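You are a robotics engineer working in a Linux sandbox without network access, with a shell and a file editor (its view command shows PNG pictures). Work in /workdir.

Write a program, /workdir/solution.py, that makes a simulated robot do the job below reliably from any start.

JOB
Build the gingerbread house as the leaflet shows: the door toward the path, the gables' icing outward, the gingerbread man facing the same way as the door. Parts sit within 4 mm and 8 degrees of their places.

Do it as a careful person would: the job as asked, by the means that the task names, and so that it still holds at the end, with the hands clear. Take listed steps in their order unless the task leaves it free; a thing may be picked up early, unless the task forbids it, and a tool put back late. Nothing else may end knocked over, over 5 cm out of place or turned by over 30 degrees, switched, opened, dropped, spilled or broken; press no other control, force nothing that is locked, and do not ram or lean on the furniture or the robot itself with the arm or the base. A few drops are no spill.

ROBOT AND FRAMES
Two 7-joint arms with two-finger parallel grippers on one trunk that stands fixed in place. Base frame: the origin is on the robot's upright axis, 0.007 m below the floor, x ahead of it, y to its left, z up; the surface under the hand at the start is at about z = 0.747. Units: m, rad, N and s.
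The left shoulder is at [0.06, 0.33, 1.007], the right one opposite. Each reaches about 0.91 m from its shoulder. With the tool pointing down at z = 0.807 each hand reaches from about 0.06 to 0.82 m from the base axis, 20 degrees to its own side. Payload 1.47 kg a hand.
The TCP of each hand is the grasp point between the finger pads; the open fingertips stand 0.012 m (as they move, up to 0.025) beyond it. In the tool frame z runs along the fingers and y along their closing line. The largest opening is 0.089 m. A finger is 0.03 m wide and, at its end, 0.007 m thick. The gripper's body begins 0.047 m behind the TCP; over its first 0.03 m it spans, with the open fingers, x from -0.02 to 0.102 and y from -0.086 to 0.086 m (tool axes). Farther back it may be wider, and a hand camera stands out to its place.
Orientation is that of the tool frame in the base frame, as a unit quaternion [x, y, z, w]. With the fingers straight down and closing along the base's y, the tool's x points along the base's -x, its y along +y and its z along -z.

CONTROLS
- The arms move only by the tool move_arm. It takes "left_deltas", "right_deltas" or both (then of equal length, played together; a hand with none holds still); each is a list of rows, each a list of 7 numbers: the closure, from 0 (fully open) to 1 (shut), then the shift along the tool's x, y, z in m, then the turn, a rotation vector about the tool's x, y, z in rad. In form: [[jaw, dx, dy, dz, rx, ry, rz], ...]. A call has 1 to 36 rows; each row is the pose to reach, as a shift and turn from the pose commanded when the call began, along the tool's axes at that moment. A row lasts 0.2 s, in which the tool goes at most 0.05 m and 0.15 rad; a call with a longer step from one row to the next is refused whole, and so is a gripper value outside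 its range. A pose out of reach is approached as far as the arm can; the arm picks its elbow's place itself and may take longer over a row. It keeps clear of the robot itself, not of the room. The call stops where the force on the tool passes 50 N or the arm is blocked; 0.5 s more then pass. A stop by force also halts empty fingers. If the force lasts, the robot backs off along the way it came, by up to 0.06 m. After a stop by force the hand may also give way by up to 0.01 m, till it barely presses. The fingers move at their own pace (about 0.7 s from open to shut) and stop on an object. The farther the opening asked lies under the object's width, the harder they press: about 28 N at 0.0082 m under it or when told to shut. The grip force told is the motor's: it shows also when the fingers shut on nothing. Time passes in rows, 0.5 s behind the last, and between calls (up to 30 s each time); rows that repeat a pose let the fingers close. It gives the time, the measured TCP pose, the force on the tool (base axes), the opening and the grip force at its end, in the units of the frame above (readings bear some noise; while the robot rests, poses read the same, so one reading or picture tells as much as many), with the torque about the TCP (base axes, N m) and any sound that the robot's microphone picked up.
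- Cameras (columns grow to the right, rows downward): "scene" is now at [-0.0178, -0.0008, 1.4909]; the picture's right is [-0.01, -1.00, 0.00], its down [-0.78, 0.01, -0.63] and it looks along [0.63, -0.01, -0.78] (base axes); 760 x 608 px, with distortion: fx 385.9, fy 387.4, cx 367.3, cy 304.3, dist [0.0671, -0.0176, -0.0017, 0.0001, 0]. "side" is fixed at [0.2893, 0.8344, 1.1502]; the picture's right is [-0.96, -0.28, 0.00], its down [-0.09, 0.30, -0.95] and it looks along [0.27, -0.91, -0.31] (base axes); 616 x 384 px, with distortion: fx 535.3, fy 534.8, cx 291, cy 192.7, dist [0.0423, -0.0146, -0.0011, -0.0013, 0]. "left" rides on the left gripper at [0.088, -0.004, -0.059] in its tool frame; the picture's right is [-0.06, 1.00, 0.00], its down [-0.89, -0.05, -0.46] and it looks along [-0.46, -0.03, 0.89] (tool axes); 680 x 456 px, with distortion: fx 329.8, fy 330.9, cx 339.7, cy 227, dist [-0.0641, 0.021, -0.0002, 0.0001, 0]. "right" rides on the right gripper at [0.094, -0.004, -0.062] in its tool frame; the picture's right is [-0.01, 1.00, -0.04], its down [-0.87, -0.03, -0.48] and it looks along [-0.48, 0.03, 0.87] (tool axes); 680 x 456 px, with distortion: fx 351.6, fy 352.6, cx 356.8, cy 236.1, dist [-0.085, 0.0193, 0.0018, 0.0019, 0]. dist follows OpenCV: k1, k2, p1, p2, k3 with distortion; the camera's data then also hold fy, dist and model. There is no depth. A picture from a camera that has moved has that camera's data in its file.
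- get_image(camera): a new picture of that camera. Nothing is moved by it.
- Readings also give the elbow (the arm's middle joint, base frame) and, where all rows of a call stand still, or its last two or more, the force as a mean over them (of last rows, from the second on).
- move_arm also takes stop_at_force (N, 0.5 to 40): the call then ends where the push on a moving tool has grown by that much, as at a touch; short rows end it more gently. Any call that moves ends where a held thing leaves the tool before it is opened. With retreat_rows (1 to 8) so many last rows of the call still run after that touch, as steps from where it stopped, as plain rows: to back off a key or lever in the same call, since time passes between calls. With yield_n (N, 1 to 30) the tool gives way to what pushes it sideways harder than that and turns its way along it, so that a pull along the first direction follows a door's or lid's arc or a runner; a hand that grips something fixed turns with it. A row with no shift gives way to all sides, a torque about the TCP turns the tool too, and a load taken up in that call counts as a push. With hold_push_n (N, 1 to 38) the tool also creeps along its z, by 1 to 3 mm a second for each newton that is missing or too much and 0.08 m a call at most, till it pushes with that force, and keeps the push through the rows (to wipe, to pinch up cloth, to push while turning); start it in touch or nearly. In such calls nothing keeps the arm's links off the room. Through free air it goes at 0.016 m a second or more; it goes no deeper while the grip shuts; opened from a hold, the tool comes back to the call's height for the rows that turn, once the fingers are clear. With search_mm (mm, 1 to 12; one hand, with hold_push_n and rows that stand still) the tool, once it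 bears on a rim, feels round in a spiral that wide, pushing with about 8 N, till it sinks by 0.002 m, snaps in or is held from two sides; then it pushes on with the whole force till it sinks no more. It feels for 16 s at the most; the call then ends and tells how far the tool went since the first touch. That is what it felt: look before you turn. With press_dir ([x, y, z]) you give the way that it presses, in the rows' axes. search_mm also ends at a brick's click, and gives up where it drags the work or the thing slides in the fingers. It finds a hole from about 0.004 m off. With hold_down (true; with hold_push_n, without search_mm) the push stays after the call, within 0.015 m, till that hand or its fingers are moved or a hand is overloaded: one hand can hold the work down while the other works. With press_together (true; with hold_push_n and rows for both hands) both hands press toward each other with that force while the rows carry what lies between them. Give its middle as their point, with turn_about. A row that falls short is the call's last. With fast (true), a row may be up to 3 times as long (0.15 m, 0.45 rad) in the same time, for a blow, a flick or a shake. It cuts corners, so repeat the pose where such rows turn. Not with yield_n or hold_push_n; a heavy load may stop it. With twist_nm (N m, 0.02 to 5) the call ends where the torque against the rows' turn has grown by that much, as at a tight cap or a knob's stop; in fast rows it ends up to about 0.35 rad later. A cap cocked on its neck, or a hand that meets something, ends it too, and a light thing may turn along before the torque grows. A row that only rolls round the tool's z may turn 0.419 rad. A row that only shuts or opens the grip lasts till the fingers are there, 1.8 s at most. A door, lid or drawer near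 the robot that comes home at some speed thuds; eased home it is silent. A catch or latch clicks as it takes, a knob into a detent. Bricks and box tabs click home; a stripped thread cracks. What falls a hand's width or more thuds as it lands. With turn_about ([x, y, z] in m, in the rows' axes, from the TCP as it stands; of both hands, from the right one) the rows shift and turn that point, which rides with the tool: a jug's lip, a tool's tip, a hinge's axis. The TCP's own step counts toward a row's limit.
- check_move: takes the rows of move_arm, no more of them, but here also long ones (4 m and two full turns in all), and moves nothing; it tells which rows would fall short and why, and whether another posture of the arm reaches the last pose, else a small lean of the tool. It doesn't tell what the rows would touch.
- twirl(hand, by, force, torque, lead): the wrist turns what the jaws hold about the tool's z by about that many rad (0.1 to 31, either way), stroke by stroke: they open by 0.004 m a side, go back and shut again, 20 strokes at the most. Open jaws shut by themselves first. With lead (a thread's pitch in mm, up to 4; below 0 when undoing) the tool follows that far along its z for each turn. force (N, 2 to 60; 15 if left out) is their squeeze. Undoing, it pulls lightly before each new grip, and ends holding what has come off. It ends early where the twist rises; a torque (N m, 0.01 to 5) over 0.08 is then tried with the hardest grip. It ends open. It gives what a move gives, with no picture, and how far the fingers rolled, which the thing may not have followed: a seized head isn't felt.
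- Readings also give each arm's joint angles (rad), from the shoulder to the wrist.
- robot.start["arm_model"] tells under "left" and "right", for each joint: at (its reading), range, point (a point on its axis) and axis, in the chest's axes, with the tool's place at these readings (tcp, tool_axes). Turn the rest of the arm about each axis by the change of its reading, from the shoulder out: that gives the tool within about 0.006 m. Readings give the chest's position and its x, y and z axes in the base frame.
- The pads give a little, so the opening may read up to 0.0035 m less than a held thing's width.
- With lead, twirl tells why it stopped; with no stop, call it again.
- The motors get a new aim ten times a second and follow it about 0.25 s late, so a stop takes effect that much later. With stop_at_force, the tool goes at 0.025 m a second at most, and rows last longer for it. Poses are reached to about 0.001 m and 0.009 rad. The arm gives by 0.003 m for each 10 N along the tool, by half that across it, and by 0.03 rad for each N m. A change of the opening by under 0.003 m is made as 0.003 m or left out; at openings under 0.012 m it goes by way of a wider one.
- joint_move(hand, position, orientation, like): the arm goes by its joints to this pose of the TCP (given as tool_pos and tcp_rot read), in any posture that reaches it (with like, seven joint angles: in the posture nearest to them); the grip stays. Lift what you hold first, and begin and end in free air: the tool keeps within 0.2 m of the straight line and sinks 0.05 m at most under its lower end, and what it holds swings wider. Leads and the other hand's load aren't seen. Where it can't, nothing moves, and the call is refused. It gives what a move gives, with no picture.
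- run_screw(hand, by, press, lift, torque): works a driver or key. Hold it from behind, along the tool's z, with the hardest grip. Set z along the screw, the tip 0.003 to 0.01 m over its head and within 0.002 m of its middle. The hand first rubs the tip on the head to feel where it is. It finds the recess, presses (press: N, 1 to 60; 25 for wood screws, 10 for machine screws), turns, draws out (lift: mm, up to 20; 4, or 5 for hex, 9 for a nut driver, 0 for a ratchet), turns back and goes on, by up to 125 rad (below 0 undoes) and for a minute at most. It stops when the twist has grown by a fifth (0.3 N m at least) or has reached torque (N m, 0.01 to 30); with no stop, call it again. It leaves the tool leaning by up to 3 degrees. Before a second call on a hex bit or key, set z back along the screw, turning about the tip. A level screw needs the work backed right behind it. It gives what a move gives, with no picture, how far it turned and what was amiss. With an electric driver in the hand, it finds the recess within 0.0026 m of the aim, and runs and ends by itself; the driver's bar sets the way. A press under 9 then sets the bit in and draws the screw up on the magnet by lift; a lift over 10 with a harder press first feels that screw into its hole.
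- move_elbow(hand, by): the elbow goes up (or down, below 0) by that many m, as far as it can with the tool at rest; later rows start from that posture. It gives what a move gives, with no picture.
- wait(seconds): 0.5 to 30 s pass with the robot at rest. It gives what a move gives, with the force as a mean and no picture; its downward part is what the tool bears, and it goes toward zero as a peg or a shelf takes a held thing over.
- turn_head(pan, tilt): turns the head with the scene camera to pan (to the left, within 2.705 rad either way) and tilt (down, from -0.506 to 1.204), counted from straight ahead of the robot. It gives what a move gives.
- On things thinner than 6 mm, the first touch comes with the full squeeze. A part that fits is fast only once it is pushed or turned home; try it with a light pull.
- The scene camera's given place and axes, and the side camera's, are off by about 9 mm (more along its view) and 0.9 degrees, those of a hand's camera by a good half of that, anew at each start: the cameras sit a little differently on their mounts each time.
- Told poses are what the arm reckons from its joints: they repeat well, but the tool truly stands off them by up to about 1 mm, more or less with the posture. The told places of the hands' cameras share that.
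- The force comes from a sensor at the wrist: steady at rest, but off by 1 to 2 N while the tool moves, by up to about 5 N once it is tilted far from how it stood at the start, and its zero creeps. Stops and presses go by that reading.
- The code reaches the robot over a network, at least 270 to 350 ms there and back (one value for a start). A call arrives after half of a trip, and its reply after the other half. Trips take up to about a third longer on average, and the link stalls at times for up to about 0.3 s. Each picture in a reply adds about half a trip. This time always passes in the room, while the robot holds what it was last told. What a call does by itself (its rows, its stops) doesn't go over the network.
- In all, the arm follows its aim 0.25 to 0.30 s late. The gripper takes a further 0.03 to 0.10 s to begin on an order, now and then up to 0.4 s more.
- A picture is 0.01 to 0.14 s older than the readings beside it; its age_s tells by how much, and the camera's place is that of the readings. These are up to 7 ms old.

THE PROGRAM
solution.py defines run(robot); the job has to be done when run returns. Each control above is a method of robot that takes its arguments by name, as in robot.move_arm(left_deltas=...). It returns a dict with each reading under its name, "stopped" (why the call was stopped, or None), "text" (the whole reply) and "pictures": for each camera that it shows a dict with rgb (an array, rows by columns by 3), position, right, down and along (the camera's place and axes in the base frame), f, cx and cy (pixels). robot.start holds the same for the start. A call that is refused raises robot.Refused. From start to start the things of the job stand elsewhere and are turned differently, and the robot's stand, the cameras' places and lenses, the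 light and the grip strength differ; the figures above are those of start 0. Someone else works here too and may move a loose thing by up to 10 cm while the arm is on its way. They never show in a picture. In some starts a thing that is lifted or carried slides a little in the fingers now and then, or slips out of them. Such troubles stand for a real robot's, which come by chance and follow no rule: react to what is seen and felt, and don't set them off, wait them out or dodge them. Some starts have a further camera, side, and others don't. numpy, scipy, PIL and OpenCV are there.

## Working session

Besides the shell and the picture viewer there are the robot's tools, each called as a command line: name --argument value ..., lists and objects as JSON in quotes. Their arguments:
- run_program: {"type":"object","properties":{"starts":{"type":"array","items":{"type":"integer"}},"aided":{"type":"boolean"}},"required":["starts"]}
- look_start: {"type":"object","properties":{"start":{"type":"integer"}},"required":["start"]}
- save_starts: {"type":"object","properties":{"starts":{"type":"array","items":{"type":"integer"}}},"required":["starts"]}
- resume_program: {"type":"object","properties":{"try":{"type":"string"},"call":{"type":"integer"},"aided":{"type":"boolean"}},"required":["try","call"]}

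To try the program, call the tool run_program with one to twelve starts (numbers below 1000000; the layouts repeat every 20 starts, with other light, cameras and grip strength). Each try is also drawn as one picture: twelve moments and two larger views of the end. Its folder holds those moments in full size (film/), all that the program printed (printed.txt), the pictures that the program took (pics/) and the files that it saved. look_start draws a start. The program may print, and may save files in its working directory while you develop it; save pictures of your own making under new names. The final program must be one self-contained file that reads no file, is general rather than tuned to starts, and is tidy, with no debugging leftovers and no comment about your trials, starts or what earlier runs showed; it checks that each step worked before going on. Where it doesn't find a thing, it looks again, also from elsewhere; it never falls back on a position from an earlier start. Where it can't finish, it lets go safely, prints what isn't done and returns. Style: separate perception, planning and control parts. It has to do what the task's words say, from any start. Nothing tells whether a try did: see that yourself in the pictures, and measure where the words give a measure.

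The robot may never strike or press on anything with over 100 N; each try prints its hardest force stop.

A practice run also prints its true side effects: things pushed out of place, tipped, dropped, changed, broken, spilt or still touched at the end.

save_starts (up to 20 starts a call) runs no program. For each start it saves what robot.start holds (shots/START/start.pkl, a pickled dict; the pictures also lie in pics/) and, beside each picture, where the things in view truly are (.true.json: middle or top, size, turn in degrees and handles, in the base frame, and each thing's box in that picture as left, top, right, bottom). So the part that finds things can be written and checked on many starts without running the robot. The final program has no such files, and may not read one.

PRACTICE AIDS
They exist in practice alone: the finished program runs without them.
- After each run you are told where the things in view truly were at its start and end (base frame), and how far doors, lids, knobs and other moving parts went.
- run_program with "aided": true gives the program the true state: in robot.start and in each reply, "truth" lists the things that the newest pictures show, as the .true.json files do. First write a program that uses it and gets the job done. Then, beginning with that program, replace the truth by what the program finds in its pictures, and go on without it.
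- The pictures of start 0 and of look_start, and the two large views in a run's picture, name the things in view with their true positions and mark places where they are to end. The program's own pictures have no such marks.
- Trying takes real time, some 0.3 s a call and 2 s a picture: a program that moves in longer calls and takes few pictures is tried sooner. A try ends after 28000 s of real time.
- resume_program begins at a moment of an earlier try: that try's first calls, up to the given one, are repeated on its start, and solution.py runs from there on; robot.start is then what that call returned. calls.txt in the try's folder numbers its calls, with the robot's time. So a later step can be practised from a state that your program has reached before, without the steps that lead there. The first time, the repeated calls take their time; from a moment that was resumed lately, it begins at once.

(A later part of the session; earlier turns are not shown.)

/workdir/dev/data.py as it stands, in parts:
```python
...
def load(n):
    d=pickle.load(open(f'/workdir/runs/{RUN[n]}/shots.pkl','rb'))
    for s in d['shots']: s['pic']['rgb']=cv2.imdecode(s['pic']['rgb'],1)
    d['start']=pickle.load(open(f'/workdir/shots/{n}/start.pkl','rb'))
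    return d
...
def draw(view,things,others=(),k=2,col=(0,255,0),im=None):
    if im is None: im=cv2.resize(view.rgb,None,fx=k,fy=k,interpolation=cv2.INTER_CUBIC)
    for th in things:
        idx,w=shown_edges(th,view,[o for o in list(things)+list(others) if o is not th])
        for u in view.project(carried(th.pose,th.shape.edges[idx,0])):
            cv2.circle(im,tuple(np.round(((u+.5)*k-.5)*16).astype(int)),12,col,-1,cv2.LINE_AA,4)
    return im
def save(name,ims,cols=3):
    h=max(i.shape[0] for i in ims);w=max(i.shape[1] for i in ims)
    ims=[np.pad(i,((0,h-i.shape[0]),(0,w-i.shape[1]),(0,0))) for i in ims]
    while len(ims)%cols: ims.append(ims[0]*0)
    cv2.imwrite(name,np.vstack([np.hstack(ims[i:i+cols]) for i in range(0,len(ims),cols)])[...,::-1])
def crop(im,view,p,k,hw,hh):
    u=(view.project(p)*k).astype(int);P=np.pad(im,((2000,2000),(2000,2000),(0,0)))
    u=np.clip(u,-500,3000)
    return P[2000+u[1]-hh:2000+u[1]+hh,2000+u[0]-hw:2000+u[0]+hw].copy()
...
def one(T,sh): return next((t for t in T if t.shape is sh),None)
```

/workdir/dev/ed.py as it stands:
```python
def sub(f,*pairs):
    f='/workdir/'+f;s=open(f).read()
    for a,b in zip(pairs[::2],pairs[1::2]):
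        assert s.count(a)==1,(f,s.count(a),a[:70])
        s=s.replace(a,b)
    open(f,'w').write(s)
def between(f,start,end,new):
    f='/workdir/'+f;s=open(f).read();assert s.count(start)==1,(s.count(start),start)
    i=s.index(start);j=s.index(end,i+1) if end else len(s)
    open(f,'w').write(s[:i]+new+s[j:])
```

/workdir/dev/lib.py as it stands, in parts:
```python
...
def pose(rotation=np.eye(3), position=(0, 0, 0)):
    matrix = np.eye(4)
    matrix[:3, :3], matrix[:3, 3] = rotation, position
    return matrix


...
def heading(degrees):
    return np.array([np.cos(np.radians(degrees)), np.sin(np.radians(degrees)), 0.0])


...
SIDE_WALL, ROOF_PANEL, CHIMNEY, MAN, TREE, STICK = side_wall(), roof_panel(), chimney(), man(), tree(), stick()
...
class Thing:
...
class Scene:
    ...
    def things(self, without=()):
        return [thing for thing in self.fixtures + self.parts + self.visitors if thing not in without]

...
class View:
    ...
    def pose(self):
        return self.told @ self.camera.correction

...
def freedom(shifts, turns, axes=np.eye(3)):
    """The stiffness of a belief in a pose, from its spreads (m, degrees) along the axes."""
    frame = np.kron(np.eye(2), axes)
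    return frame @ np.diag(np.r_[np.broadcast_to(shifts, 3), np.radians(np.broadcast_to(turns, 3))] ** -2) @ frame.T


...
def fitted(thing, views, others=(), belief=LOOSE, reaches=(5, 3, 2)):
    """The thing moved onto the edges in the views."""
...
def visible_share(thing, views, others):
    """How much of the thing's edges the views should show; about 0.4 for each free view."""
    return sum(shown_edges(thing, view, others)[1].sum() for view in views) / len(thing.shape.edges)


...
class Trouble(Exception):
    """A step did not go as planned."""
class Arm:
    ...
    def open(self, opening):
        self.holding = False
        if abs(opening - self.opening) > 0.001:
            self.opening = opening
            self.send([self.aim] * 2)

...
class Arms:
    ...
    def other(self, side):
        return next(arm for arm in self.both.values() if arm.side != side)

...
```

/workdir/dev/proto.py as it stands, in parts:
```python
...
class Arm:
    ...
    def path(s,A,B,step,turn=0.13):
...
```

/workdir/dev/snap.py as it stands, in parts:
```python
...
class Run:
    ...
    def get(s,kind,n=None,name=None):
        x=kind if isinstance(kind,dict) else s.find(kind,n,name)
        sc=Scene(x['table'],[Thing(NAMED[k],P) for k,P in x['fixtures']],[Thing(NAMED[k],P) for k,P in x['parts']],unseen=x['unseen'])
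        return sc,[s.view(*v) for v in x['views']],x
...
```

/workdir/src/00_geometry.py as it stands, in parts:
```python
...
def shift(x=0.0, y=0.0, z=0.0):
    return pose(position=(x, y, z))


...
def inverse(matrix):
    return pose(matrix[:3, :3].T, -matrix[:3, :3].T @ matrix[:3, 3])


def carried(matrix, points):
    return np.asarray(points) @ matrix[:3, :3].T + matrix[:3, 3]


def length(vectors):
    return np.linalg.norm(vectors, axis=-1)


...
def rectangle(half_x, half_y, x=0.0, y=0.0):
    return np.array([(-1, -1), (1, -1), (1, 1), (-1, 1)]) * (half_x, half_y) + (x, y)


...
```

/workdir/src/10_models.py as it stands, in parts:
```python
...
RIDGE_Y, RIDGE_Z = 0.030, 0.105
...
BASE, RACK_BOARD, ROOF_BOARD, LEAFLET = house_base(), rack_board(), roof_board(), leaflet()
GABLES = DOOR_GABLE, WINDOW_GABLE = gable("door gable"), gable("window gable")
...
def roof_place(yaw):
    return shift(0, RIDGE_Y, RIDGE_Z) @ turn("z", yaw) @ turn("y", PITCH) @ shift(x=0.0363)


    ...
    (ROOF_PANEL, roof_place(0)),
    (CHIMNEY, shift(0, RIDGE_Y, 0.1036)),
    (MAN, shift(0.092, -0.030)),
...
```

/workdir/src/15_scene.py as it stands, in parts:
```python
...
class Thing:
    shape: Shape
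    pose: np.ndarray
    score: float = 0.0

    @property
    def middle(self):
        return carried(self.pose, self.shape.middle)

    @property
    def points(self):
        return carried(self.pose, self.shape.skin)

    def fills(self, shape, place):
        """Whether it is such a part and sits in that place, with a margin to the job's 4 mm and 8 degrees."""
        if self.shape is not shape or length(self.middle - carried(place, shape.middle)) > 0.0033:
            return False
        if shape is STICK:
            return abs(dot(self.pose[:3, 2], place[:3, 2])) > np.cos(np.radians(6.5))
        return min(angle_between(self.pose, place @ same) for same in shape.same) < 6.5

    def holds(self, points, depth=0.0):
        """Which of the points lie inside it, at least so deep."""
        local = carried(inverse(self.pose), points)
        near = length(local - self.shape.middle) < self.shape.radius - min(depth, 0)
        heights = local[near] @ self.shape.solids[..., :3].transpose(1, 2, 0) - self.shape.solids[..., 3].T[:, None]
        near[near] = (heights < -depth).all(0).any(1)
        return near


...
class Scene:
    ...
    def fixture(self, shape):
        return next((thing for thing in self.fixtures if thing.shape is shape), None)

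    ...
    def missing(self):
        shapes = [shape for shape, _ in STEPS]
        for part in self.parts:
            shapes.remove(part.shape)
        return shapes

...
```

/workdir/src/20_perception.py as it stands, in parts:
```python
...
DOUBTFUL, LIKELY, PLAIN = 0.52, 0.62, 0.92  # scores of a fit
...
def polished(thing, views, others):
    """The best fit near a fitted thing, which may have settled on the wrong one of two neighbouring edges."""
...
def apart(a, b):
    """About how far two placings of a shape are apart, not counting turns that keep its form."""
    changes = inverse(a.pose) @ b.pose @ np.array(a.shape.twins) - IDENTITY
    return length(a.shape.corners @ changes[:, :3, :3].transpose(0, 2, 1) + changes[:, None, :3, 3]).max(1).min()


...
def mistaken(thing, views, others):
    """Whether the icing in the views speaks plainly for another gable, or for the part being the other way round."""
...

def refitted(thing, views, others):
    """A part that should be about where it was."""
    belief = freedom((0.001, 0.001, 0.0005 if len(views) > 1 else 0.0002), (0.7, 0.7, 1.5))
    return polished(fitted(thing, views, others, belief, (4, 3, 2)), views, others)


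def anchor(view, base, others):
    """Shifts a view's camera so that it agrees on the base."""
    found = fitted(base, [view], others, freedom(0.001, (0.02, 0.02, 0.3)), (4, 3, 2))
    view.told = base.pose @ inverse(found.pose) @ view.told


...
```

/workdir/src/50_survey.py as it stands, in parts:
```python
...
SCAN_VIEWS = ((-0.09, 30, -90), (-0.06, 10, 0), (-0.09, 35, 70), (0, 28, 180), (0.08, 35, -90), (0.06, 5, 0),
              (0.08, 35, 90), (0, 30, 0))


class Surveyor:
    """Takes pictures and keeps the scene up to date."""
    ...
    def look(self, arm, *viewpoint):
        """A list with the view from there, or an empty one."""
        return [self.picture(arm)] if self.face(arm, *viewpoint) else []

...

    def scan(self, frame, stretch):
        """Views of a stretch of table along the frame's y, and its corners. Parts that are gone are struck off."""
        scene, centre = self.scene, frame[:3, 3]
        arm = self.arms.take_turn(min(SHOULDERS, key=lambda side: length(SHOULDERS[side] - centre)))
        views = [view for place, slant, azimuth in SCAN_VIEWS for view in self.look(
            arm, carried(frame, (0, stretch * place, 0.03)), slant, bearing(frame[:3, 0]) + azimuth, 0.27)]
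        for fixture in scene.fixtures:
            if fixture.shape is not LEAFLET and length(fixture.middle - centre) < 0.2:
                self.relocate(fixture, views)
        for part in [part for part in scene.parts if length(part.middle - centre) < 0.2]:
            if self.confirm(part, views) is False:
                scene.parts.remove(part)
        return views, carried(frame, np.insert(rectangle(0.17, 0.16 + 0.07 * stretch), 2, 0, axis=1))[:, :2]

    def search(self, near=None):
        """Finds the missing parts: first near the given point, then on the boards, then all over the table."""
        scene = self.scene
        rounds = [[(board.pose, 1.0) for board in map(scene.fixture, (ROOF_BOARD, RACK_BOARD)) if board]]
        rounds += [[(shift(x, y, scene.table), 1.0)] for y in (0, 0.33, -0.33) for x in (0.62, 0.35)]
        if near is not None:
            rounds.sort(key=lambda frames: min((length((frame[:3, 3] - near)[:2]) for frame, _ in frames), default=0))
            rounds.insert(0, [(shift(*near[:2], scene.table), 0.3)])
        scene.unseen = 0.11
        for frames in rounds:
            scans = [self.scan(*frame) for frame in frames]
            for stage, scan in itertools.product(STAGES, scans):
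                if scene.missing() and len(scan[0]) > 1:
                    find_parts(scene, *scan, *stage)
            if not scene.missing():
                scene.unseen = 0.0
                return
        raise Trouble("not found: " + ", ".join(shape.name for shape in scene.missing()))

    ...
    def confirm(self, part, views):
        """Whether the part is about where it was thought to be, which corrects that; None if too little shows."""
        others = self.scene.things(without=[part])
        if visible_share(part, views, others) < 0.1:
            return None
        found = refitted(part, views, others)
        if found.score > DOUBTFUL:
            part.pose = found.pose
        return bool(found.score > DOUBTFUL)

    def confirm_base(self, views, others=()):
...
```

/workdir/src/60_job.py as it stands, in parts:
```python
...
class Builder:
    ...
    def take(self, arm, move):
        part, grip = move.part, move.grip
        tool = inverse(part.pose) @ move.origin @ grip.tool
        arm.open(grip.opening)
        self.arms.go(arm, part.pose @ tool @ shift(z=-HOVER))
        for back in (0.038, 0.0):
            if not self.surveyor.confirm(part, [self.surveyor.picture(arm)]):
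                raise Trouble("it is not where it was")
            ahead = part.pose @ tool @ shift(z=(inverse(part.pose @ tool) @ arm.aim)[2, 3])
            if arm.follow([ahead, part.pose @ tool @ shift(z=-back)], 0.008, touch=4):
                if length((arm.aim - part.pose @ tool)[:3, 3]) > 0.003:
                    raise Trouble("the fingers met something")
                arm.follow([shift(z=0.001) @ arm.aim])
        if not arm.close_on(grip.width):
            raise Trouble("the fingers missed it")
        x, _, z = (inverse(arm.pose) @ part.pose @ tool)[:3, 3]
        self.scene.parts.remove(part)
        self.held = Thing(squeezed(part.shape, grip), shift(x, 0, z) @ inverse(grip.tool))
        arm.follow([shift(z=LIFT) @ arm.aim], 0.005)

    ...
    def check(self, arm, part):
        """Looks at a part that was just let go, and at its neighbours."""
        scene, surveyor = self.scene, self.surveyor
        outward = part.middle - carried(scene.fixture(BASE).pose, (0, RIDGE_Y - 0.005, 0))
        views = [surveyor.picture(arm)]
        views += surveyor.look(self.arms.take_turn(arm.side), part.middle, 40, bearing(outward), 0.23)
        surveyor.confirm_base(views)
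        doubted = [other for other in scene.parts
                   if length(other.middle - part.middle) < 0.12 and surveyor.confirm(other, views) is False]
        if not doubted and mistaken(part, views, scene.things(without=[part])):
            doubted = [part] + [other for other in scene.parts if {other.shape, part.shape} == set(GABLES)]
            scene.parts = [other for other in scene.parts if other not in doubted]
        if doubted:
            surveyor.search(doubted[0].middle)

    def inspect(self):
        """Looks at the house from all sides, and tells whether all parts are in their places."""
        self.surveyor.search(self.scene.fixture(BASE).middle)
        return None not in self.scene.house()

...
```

```bash
cd /workdir/dev; cat > /tmp/t.py <<'E'
import sys; sys.path.insert(0,'/workdir/dev')
import pickle,numpy as np
for n in ('025_start3','025_start9'):
    r=pickle.load(open(f'/workdir/runs/{n}/rec.pkl','rb'))
    print(n,[(s['n'],'%.0e'%abs(np.linalg.det(s['fixtures'][0][1])-1)) for s in r['snaps'] if s['kind']=='plan'])
E
python3 /tmp/t.py; cat data.py
```

```text
025_start3 [(93, '2e-16'), (126, '9e-15'), (162, '7e-13'), (208, '2e-10'), (243, '4e-08'), (269, '1e-06'), (293, '3e-05'), (318, '8e-04'), (388, '4e-02'), (416, '4e-02'), (466, '1e-01'), (519, '1e-01')]
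025_start9 [(93, '1e-15'), (126, '3e-14'), (156, '9e-13'), (202, '2e-10'), (239, '6e-08'), (267, '1e-06'), (294, '4e-05'), (325, '1e-03'), (358, '1e-03'), (383, '3e-02'), (413, '9e-02'), (472, '3e-01'), (524, '3e-01'), (558, '7e-01'), (616, '2e+00'), (653, '2e+00')]
import pickle,glob,sys,json
sys.path.insert(0,'/workdir/dev')
import numpy as np,cv2
RUN={n:(f'016_start{n}' if n in(2,4,7) else f'017_start{n}' if n<12 else f'018_start{n}') for n in range(20)}
def load(n):
    d=pickle.load(open(f'/workdir/runs/{RUN[n]}/shots.pkl','rb'))
    for s in d['shots']: s['pic']['rgb']=cv2.imdecode(s['pic']['rgb'],1)
    d['start']=pickle.load(open(f'/workdir/shots/{n}/start.pkl','rb'))
    return d
from lib import *
SH={'house base':BASE,'gingerbread board':RACK_BOARD,'roof board':ROOF_BOARD,'gingerbread leaflet':LEAFLET,'door gable':DOOR_GABLE,'window gable':WINDOW_GABLE,'side wall':SIDE_WALL,'roof panel':ROOF_PANEL,'gingerbread chimney':CHIMNEY,'gingerbread tree':TREE,'gingerbread man':MAN,'peppermint stick':STICK}
def thing_of(t):
    sh=SH[t['name']];z=t['foot_top_z'][0]+{BASE:SLAB,RACK_BOARD:BOARD,ROOF_BOARD:BOARD}.get(sh,0)
    th=Thing(sh,shift(*t['centre'][:2],z)@turn('z',t['yaw']));th.t=t
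    return th
def truths(lists):
    out={}
    for l in lists:
        for t in l or []:
            if t['name'] in SH: out[(t['name'],round(t['centre'][0],2),round(t['centre'][1],2))]=t
    return [thing_of(t) for t in out.values()]
def get(n):
    d=load(n);cams={k:Camera() for k in('left','right','scene')};V={}
    for s in d['shots']:
        hand=Thing(gripper(round(s["width"],3),False),s['tool']) if s['tool'] is not None else None
        v=View(s['pic'],cams[s['cam']],hand);v.cam=s['cam'];V.setdefault(s['tag'],[]).append(v)
    T=truths([s['truth'] for s in d['shots']]+[json.load(open(f))['things'] for f in glob.glob(f'/workdir/shots/{n}/pics/*.true.json')])
    return V,cams,T
def draw(view,things,others=(),k=2,col=(0,255,0),im=None):
    if im is None: im=cv2.resize(view.rgb,None,fx=k,fy=k,interpolation=cv2.INTER_CUBIC)
    for th in things:
        idx,w=shown_edges(th,view,[o for o in list(things)+list(others) if o is not th])
        for u in view.project(carried(th.pose,th.shape.edges[idx,0])):
            cv2.circle(im,tuple(np.round(((u+.5)*k-.5)*16).astype(int)),12,col,-1,cv2.LINE_AA,4)
    return im
def save(name,ims,cols=3):
    h=max(i.shape[0] for i in ims);w=max(i.shape[1] for i in ims)
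    ims=[np.pad(i,((0,h-i.shape[0]),(0,w-i.shape[1]),(0,0))) for i in ims]
    while len(ims)%cols: ims.append(ims[0]*0)
    cv2.imwrite(name,np.vstack([np.hstack(ims[i:i+cols]) for i in range(0,len(ims),cols)])[...,::-1])
def crop(im,view,p,k,hw,hh):
    u=(view.project(p)*k).astype(int);P=np.pad(im,((2000,2000),(2000,2000),(0,0)))
    u=np.clip(u,-500,3000)
    return P[2000+u[1]-hh:2000+u[1]+hh,2000+u[0]-hw:2000+u[0]+hw].copy()
np.set_printoptions(precision=2,suppress=True,linewidth=200)
def getc(n):
    V,cams,T=get(n);B,c=pickle.load(open('/workdir/dev/cal.pkl','rb'))[n]
    for k in c: cams[k].correction=c[k]
    for t in T:
        if t.shape is BASE: t.pose=B
    return V,cams,T
def one(T,sh): return next((t for t in T if t.shape is sh),None)
```

```bash
cd /workdir/dev; cat > /tmp/t.py <<'E'
import sys; sys.path.insert(0,'/workdir/dev')
from snap import *
for n in ('025_start3','025_start9'):
    R=Run(n)
    for s in R.snaps:
        if s['kind']=='refit' and len(s['views'])==1 and s['n']<370:
            sc,V,x=R.get(s);th=next(p for p in sc.parts if np.allclose(p.pose,x['pose']))
            o=sc.things(without=[th])
            f=fitted(th,V,o,freedom((0.001,0.001,0.0002),(0.7,0.7,1.5)),(4,3,2))
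            wrong=[fitted(Thing(th.shape,pose(position=d*heading(a))@th.pose),V,o,freedom((0.001,0.001,0.0002),(0.7,0.7,1.5)),(4,3,2)).score for d in(.008,.02) for a in range(0,360,45)]
            print(s['n'],th.shape.name,'%.2f'%f.score,'share %.2f'%visible_share(th,V,o),'wrong8 %.2f wrong20 %.2f'%(max(wrong[:8]),max(wrong[8:])))
    for s in R.snaps:
        if s['kind']=='plan' and s['n'] in(318,383):
            for t in s['truth']: print(t['name'],t['centre'],t.get('foot_top_z'),t.get('yaw'),t.get('tilt'))
E
python3 /tmp/t.py
```

```text
101 door gable 1.10 share 0.31 wrong8 1.06 wrong20 0.47
103 door gable 1.18 share 0.31 wrong8 1.09 wrong20 0.38
131 window gable 1.07 share 0.22 wrong8 0.85 wrong20 0.33
133 window gable 1.17 share 0.23 wrong8 0.70 wrong20 0.41
166 side wall 0.89 share 0.33 wrong8 0.81 wrong20 0.30
168 side wall 0.97 share 0.20 wrong8 1.00 wrong20 0.25
212 side wall 0.91 share 0.20 wrong8 0.76 wrong20 0.54
214 side wall 1.08 share 0.20 wrong8 0.87 wrong20 0.62
250 roof panel 1.42 share 0.39 wrong8 0.58 wrong20 0.46
252 roof panel 1.34 share 0.38 wrong8 0.54 wrong20 0.44
273 roof panel 1.26 share 0.42 wrong8 0.39 wrong20 0.11
275 roof panel 1.20 share 0.40 wrong8 0.40 wrong20 0.07
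298 chimney 0.92 share 0.35 wrong8 0.34 wrong20 0.26
300 chimney 0.84 share 0.35 wrong8 0.32 wrong20 0.20
323 gingerbread man 0.94 share 0.17 wrong8 0.65 wrong20 0.18
325 gingerbread man 0.91 share 0.16 wrong8 0.59 wrong20 0.17
house base [0.479, -0.006, 0.758] [0.746, 0.77] -80.0 0
door gable [0.46, -0.01, 0.809] [0.756, 0.862] -80.0 0
window gable [0.557, 0.009, 0.809] [0.756, 0.861] 100.0 0
side wall [0.501, 0.045, 0.79] [0.756, 0.824] -170.0 0
roof panel [0.515, -0.038, 0.851] [0.82, 0.883] -79.0 35
side wall [0.516, -0.047, 0.79] [0.756, 0.824] -170.0 0
roof panel [0.502, 0.037, 0.851] [0.82, 0.883] -79.0 35
gingerbread chimney [0.508, -0.002, 0.883] [0.862, 0.904] -79.0 2
gingerbread tree [0.303, 0.186, 0.792] [0.755, 0.829] 95.0 0
gingerbread man [0.313, 0.256, 0.789] [0.755, 0.823] 102.0 0
peppermint stick [0.462, -0.327, 0.783] [0.755, 0.81] 99.0 0
peppermint stick [0.562, -0.287, 0.783] [0.755, 0.81] -38.0 0
gingerbread leaflet [0.775, -0.037, 0.879] [0.746, 1.012] -90.0 0
roof board [0.475, -0.263, 0.758] [0.746, 0.769] -82.0 0
gingerbread board [0.414, 0.239, 0.756] [0.746, 0.766] -85.0 0
98 door gable 0.90 share 0.21 wrong8 0.79 wrong20 0.26
100 door gable 1.06 share 0.21 wrong8 0.73 wrong20 0.27
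130 window gable 1.25 share 0.21 wrong8 1.13 wrong20 0.88
132 window gable 1.26 share 0.21 wrong8 1.08 wrong20 0.84
160 side wall 0.87 share 0.21 wrong8 0.53 wrong20 0.25
162 side wall 0.87 share 0.20 wrong8 0.43 wrong20 0.28
206 side wall 0.69 share 0.20 wrong8 0.58 wrong20 0.17
208 side wall 0.93 share 0.19 wrong8 0.78 wrong20 0.21
247 roof panel 1.49 share 0.39 wrong8 0.64 wrong20 0.42
249 roof panel 1.40 share 0.37 wrong8 0.58 wrong20 0.40
275 roof panel 1.07 share 0.40 wrong8 0.37 wrong20 0.29
277 roof panel 1.16 share 0.38 wrong8 0.42 wrong20 0.30
302 roof panel 1.15 share 0.42 wrong8 0.37 wrong20 0.10
304 roof panel 1.16 share 0.40 wrong8 0.40 wrong20 0.08
332 chimney 0.01 share 0.35 wrong8 0.03 wrong20 0.02
363 chimney 0.54 share 0.37 wrong8 0.22 wrong20 0.07
365 chimney 0.74 share 0.37 wrong8 0.15 wrong20 0.06
house base [0.516, -0.011, 0.743] [0.731, 0.755] -94.0 0
door gable [0.497, -0.01, 0.794] [0.741, 0.846] -94.0 0
window gable [0.596, -0.017, 0.794] [0.741, 0.846] 86.0 0
side wall [0.55, 0.032, 0.775] [0.741, 0.809] 177.0 0
roof panel [0.548, 0.025, 0.836] [0.805, 0.867] 86.0 35
side wall [0.543, -0.06, 0.775] [0.741, 0.809] 176.0 0
roof panel [0.545, -0.051, 0.836] [0.805, 0.867] 86.0 35
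gingerbread chimney [0.548, -0.014, 0.867] [0.847, 0.888] 86.0 0
gingerbread tree [0.303, 0.164, 0.777] [0.74, 0.814] 99.0 0
gingerbread man [0.29, 0.247, 0.774] [0.74, 0.808] -81.0 0
peppermint stick [0.48, -0.346, 0.768] [0.74, 0.795] 24.0 0
peppermint stick [0.559, -0.352, 0.768] [0.74, 0.795] 125.0 0
gingerbread leaflet [0.773, 0.0, 0.864] [0.731, 0.996] -90.0 0
roof board [0.491, -0.287, 0.743] [0.731, 0.754] -84.0 0
gingerbread board [0.41, 0.223, 0.741] [0.731, 0.751] -81.0 0
```

```bash
cd /workdir/dev; cat > /tmp/t.py <<'E'
import sys; sys.path.insert(0,'/workdir/dev')
from snap import *
R=Run('025_start3');ims=[]
sc,V,x=R.get('refit',318,'chimney');ch=one(sc.parts,CHIMNEY)
for v in V: ims.append(crop(cv2.resize(v.rgb,None,fx=2,fy=2,interpolation=cv2.INTER_CUBIC),v,ch.middle,2,330,260))
R=Run('025_start9')
sc,V,x=R.get('refit',383,'chimney');ch=one(sc.parts,CHIMNEY)
for v in V[1:]: ims.append(crop(cv2.resize(v.rgb,None,fx=3,fy=3,interpolation=cv2.INTER_CUBIC),v,ch.middle,3,330,260))
sc,V,x=R.get('refit',363,'chimney');ch=one(sc.parts,CHIMNEY)
for v in V: ims.append(crop(draw(v,[ch],k=4),v,ch.middle,4,330,260))
save('/tmp/a.png',ims,2)
E
python3 /tmp/t.py
```

```text
(no output)
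```

View /tmp/a.png

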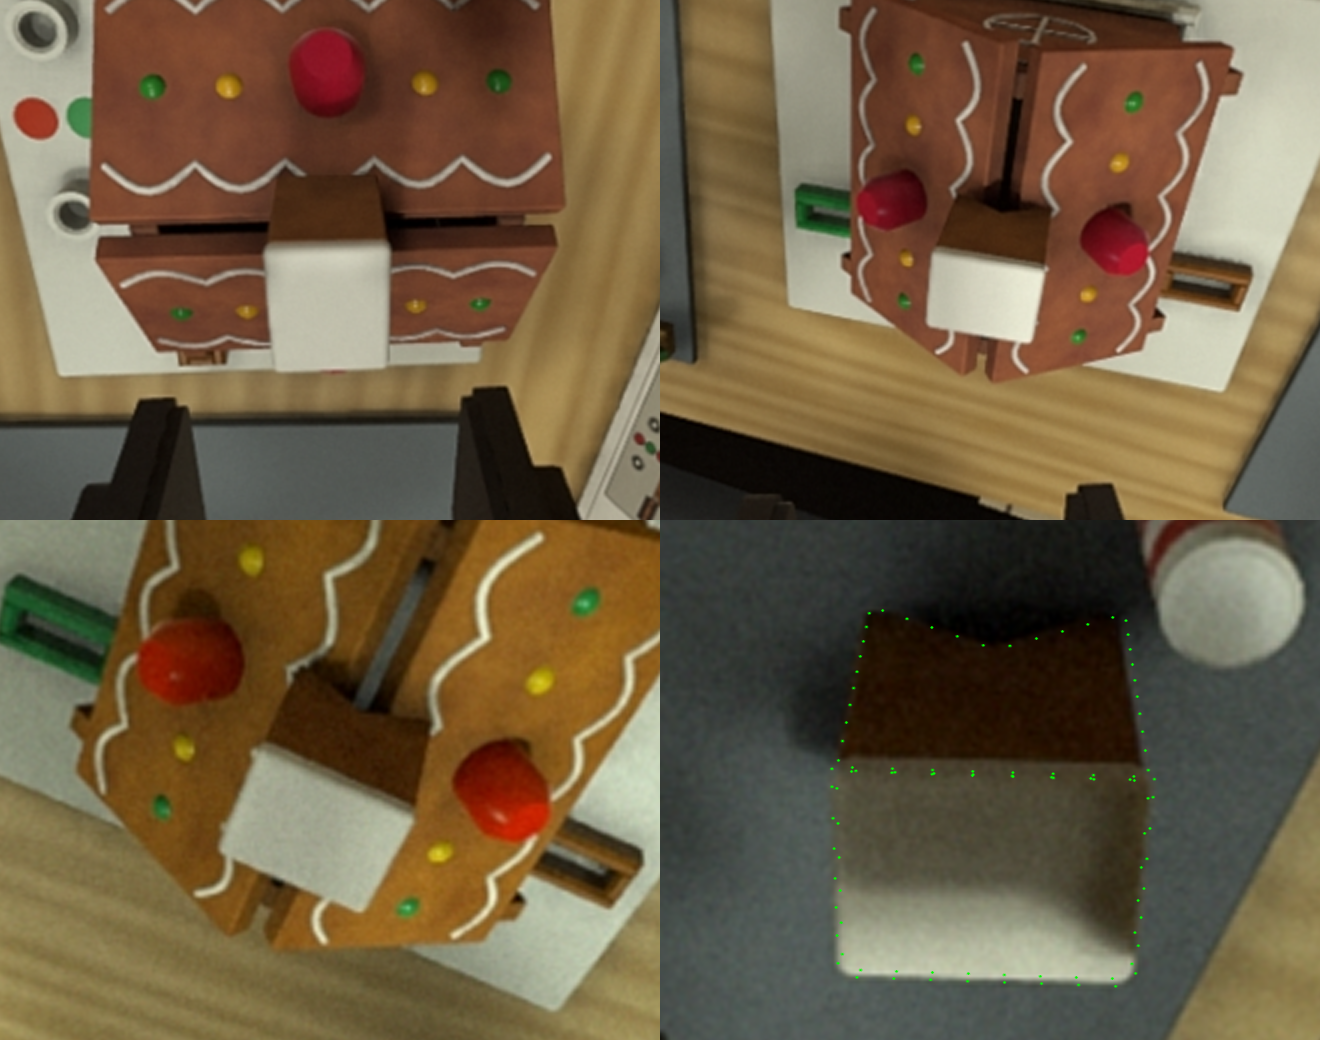

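```bash
cd /workdir; cp -r src /tmp/src_025; cat > /tmp/e.py <<'E'
import sys; sys.path.insert(0,'/workdir/dev')
from ed import *
sub('src/00_geometry.py','    return pose(matrix[:3, :3].T, -matrix[:3, :3].T @ matrix[:3, 3])','    return np.linalg.inv(matrix)')
sub('src/10_models.py','RIDGE_Y, 0.1036)','RIDGE_Y, RIDGE_Z)')
sub('src/15_scene.py','    score: float = 0.0\n','    score: float = 0.0\n    false_alarms: int = 0  # how often a single close view failed to show it where it proved to be\n')
between('src/20_perception.py','def refitted(thing','def anchor','''def refitted(thing, views, others):
    """A part that should be about where it was. One view tells too little to look for it farther off."""
    if len(views) == 1:
        return fitted(thing, views, others, freedom((0.001, 0.001, 0.0002), (0.7, 0.7, 1.5)), (4, 3, 2))
    return polished(fitted(thing, views, others, freedom(0.001, (0.7, 0.7, 1.5)), (4, 3, 2)), views, others)


''')
sub('src/50_survey.py','''              (0.08, 35, 90), (0, 30, 0))
''','''              (0.08, 35, 90), (0, 30, 0))
ROUND_VIEWS = ((0, 52, 0), (0, 12, 45), (0, 52, 90), (0, 30, 135), (0, 52, 180), (0, 12, 225), (0, 52, 270),
               (0, 30, 315))
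''','''    def scan(self, frame, stretch):''','''    def scan(self, frame, tour):''',
'''in SCAN_VIEWS for view in self.look(
            arm, carried(frame, (0, stretch * place, 0.03))''','''in tour for view in self.look(
            arm, carried(frame, (0, place, 0.03))''',
'rectangle(0.17, 0.16 + 0.07 * stretch)','rectangle(0.18, 0.23 if tour is SCAN_VIEWS else 0.18)',
'[[(board.pose, 1.0)','[[(board.pose, SCAN_VIEWS)','[[(shift(x, y, scene.table), 1.0)]','[[(shift(x, y, scene.table), SCAN_VIEWS)]',
'[(shift(*near[:2], scene.table), 0.3)]','[(pose(scene.fixture(BASE).pose[:3, :3], (*near[:2], scene.table)), ROUND_VIEWS)]',
'''        if found.score > DOUBTFUL:
            part.pose = found.pose
        return bool(found.score > DOUBTFUL)
''','''        confirmed = bool(found.score > DOUBTFUL / (1 + part.false_alarms * (len(views) == 1)))
        if confirmed:
            part.pose = found.pose
        return confirmed

    def seems_moved(self, part, views):
        before = copy(part)
        moved = self.confirm(part, views) is False or apart(part, before) > 0.0025
        part.pose = before.pose
        return moved
''')
sub('src/60_job.py','''                raise Trouble("it is not where it was")''','''                part.false_alarms += 1
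                raise Trouble("it is not where it was")''',
'''        doubted = [other for other in scene.parts
                   if length(other.middle - part.middle) < 0.12 and surveyor.confirm(other, views) is False]
        if not doubted and mistaken(part, views, scene.things(without=[part])):
            doubted = [part] + [other for other in scene.parts if {other.shape, part.shape} == set(GABLES)]
            scene.parts = [other for other in scene.parts if other not in doubted]
        if doubted:
            surveyor.search(doubted[0].middle)
''','''        doubted = surveyor.confirm(part, views) is False
        if not doubted and mistaken(part, views, scene.things(without=[part])):
            scene.parts = [other for other in scene.parts
                           if other is not part and {other.shape, part.shape} != set(GABLES)]
        neighbours = [other for other in scene.parts if 0 < length(other.middle - part.middle) < 0.12]
        if doubted or scene.missing() or any(surveyor.seems_moved(other, views) for other in neighbours):
            surveyor.search(part.middle)
''',
'self.surveyor.search(self.scene.fixture(BASE).middle)','self.surveyor.search(carried(self.scene.fixture(BASE).pose, (0, RIDGE_Y / 2, 0)))')
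E
python3 /tmp/e.py; python3 build.py dev/trace.py; cd dev; python3 -c "import lib"
```

```text
(no output)
```

run_program --starts '[3,9,1,6]' --aided true

```text
start 3: the program ran to its end; ended at 2351 s after 1148 calls; force stops 0; side effects: none; picture: runs/026_start3/film.png
truly, at the start (base frame, m): house base middle [0.479, -0.007, 0.758], turned -80.0 degrees; door gable middle [0.507, 0.231, 0.808], turned -78.0 degrees; window gable middle [0.463, 0.243, 0.808], turned -85.0 degrees; side wall middle [0.352, 0.233, 0.789], turned 95.0 degrees; roof panel middle [0.398, -0.254, 0.769], turned 108.0 degrees; side wall middle [0.383, 0.243, 0.789], turned 102.0 degrees; roof panel middle [0.534, -0.207, 0.769], turned -85.0 degrees; gingerbread chimney middle [0.401, -0.367, 0.776], turned 51.0 degrees; gingerbread tree middle [0.303, 0.186, 0.792], turned 95.0 degrees; gingerbread man middle [0.313, 0.256, 0.789], turned 102.0 degrees; peppermint stick middle [0.462, -0.327, 0.783], turned 99.0 degrees; peppermint stick middle [0.562, -0.287, 0.783], turned -38.0 degrees; gingerbread board middle [0.414, 0.239, 0.756], turned -85.0 degrees; roof board middle [0.475, -0.263, 0.758], turned -82.0 degrees; gingerbread leaflet middle [0.775, -0.037, 0.879], turned -90.0 degrees
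truly, at the end (base frame, m): house base middle [0.478, -0.001, 0.758], turned -79.0 degrees; door gable middle [0.459, -0.005, 0.809], turned -79.0 degrees; window gable middle [0.556, 0.014, 0.809], turned 101.0 degrees; side wall middle [0.517, -0.041, 0.79], turned -169.0 degrees; roof panel middle [0.559, -0.192, 0.817], turned 172.0 degrees; side wall middle [0.499, 0.05, 0.79], turned -169.0 degrees; roof panel middle [0.445, -0.21, 0.769], turned -80.0 degrees; gingerbread chimney middle [0.625, 0.03, 0.767], turned 40.0 degrees; gingerbread tree middle [0.431, 0.083, 0.793], turned -79.0 degrees; gingerbread man middle [0.466, -0.096, 0.79], turned -79.0 degrees; peppermint stick middle [0.462, -0.327, 0.783], turned 99.0 degrees; peppermint stick middle [0.562, -0.287, 0.783], turned -38.0 degrees; roof board middle [0.475, -0.263, 0.758], turned -82.0 degrees; gingerbread leaflet middle [0.775, -0.037, 0.879], turned -90.0 degrees; gingerbread board middle [0.414, 0.239, 0.756], turned -85.0 degrees
side wall: the part slipped out of the fingers
side wall: it is not where it was
side wall: the base is not where it was
roof panel: the right arm was held up
Stopped: the right arm was held up.
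Not in place: side wall, roof panel, roof panel, chimney, peppermint stick, peppermint stick

start 9: the program ran to its end; ended at 1650 s after 818 calls; force stops 0; side effects: none; picture: runs/026_start9/film.png
truly, at the start (base frame, m): house base middle [0.516, -0.011, 0.743], turned -94.0 degrees; door gable middle [0.467, 0.232, 0.793], turned 99.0 degrees; window gable middle [0.507, 0.231, 0.793], turned 90.0 degrees; side wall middle [0.356, 0.215, 0.774], turned 99.0 degrees; roof panel middle [0.417, -0.262, 0.754], turned 87.0 degrees; side wall middle [0.392, 0.212, 0.774], turned 102.0 degrees; roof panel middle [0.593, -0.267, 0.754], turned -110.0 degrees; gingerbread chimney middle [0.384, -0.346, 0.761], turned 111.0 degrees; gingerbread tree middle [0.31, 0.165, 0.777], turned 100.0 degrees; gingerbread man middle [0.297, 0.248, 0.774], turned -81.0 degrees; peppermint stick middle [0.48, -0.346, 0.768], turned 24.0 degrees; peppermint stick middle [0.559, -0.352, 0.768], turned 125.0 degrees; gingerbread board middle [0.417, 0.224, 0.741], turned -81.0 degrees; roof board middle [0.491, -0.287, 0.743], turned -84.0 degrees; gingerbread leaflet middle [0.773, 0.0, 0.864], turned -90.0 degrees
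truly, at the end (base frame, m): house base middle [0.516, -0.011, 0.743], turned -94.0 degrees; door gable middle [0.497, -0.011, 0.794], turned -94.0 degrees; window gable middle [0.596, -0.017, 0.794], turned 86.0 degrees; side wall middle [0.551, 0.033, 0.775], turned 176.0 degrees; roof panel middle [0.34, -0.001, 0.745], turned -180.0 degrees; side wall middle [0.544, -0.06, 0.775], turned 176.0 degrees; roof panel middle [0.544, -0.052, 0.836], turned 86.0 degrees; gingerbread chimney middle [0.611, 0.166, 0.752], turned 1.0 degrees; gingerbread tree middle [0.493, 0.082, 0.778], turned -94.0 degrees; gingerbread man middle [0.481, -0.101, 0.775], turned -95.0 degrees; peppermint stick middle [0.48, -0.346, 0.768], turned 24.0 degrees; peppermint stick middle [0.559, -0.352, 0.768], turned 125.0 degrees; roof board middle [0.491, -0.287, 0.743], turned -84.0 degrees; gingerbread board middle [0.417, 0.224, 0.741], turned -81.0 degrees
chimney: it is not where it was
side wall: it is not where it was
Stopped: the side wall cannot be gripped where it is.
Not in place: side wall, roof panel, chimney, peppermint stick, peppermint stick

start 1: the program ran to its end; ended at 1508 s after 752 calls; force stops 0; side effects: none; picture: runs/026_start1/film.png
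truly, at the start (base frame, m): house base middle [0.471, 0.065, 0.761], turned -82.0 degrees; door gable middle [0.449, 0.305, 0.81], turned 103.0 degrees; window gable middle [0.513, 0.319, 0.81], turned 103.0 degrees; side wall middle [0.34, 0.28, 0.792], turned 103.0 degrees; roof panel middle [0.331, -0.193, 0.771], turned 154.0 degrees; side wall middle [0.393, 0.292, 0.792], turned 103.0 degrees; roof panel middle [0.474, -0.176, 0.771], turned -117.0 degrees; gingerbread chimney middle [0.396, -0.293, 0.778], turned -142.0 degrees; gingerbread tree middle [0.298, 0.227, 0.795], turned -77.0 degrees; gingerbread man middle [0.3, 0.296, 0.792], turned -68.0 degrees; peppermint stick middle [0.434, -0.25, 0.785], turned 3.0 degrees; peppermint stick middle [0.516, -0.258, 0.785], turned 113.0 degrees; gingerbread board middle [0.4, 0.294, 0.759], turned -77.0 degrees; roof board middle [0.434, -0.202, 0.76], turned -73.0 degrees; gingerbread leaflet middle [0.74, -0.018, 0.881], turned -86.0 degrees
truly, at the end (base frame, m): house base middle [0.473, 0.062, 0.761], turned -81.0 degrees; door gable middle [0.454, 0.058, 0.811], turned -81.0 degrees; window gable middle [0.552, 0.074, 0.811], turned 99.0 degrees; side wall middle [0.496, 0.112, 0.793], turned 9.0 degrees; roof panel middle [0.51, 0.029, 0.853], turned 99.0 degrees; side wall middle [0.511, 0.021, 0.793], turned -171.0 degrees; roof panel middle [0.497, 0.103, 0.853], turned -81.0 degrees; gingerbread chimney middle [0.503, 0.067, 0.885], turned 99.0 degrees; gingerbread tree middle [0.43, 0.147, 0.796], turned 99.0 degrees; gingerbread man middle [0.458, -0.033, 0.793], turned -82.0 degrees; peppermint stick middle [0.396, 0.086, 0.786], turned 133.0 degrees; peppermint stick middle [0.407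, 0.015, 0.786], turned -58.0 degrees; gingerbread board middle [0.4, 0.294, 0.759], turned -77.0 degrees; red t-shirt middle [0.51, -0.774, 0.78], its own corners (two of the hem, then the upper outer ends) [[0.589, -0.764, 0.75], [0.518, -0.777, 0.75], [0.455, -0.678, 0.75], [0.57, -0.847, 0.75]], the middle of its top edge [0.425, -0.757, 0.754], 21% lying open
side wall: it is not where it was
chimney: it is not where it was
The gingerbread house is built.

start 6: the program ran to its end; ended at 1607 s after 806 calls; force stops 0; side effects: none; picture: runs/026_start6/film.png
truly, at the start (base frame, m): house base middle [0.492, -0.096, 0.76], turned -101.0 degrees; door gable middle [0.558, 0.147, 0.81], turned -90.0 degrees; window gable middle [0.478, 0.148, 0.81], turned -90.0 degrees; side wall middle [0.381, 0.146, 0.791], turned 90.0 degrees; roof panel middle [0.371, -0.37, 0.771], turned 22.0 degrees; side wall middle [0.435, 0.147, 0.791], turned 90.0 degrees; roof panel middle [0.517, -0.346, 0.771], turned -56.0 degrees; gingerbread chimney middle [0.306, -0.442, 0.778], turned 145.0 degrees; gingerbread tree middle [0.328, 0.104, 0.794], turned 90.0 degrees; gingerbread man middle [0.328, 0.188, 0.791], turned 90.0 degrees; peppermint stick middle [0.412, -0.452, 0.785], turned 169.0 degrees; peppermint stick middle [0.506, -0.435, 0.785], turned 98.0 degrees; gingerbread board middle [0.443, 0.147, 0.758], turned -90.0 degrees; roof board middle [0.415, -0.371, 0.76], turned -90.0 degrees; gingerbread leaflet middle [0.764, -0.158, 0.881], turned -83.0 degrees
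truly, at the end (base frame, m): house base middle [0.495, -0.098, 0.76], turned -101.0 degrees; door gable middle [0.475, -0.094, 0.811], turned -100.0 degrees; window gable middle [0.573, -0.112, 0.811], turned 79.0 degrees; side wall middle [0.533, -0.058, 0.792], turned 170.0 degrees; roof panel middle [0.324, -0.089, 0.762], turned 160.0 degrees; side wall middle [0.517, -0.148, 0.792], turned -10.0 degrees; roof panel middle [0.53, -0.065, 0.853], turned -101.0 degrees; gingerbread chimney middle [0.306, -0.442, 0.778], turned 145.0 degrees; gingerbread tree middle [0.348, 0.148, 0.794], turned 66.0 degrees; gingerbread man middle [0.381, 0.225, 0.791], turned 66.0 degrees; peppermint stick middle [0.412, -0.452, 0.785], turned 169.0 degrees; peppermint stick middle [0.506, -0.435, 0.785], turned 98.0 degrees; roof board middle [0.415, -0.371, 0.76], turned -90.0 degrees
side wall: it is not where it was
side wall: it is not where it was
side wall: the part slipped out of the fingers
side wall: the right arm found no way
side wall: it is not where it was
side wall: it is not where it was
side wall: it is not where it was
side wall: it is not where it was
side wall: it is not where it was
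Stopped: the side wall cannot be gripped where it is.
Not in place: side wall, roof panel, chimney, gingerbread man, tree, peppermint stick, peppermint stick
```

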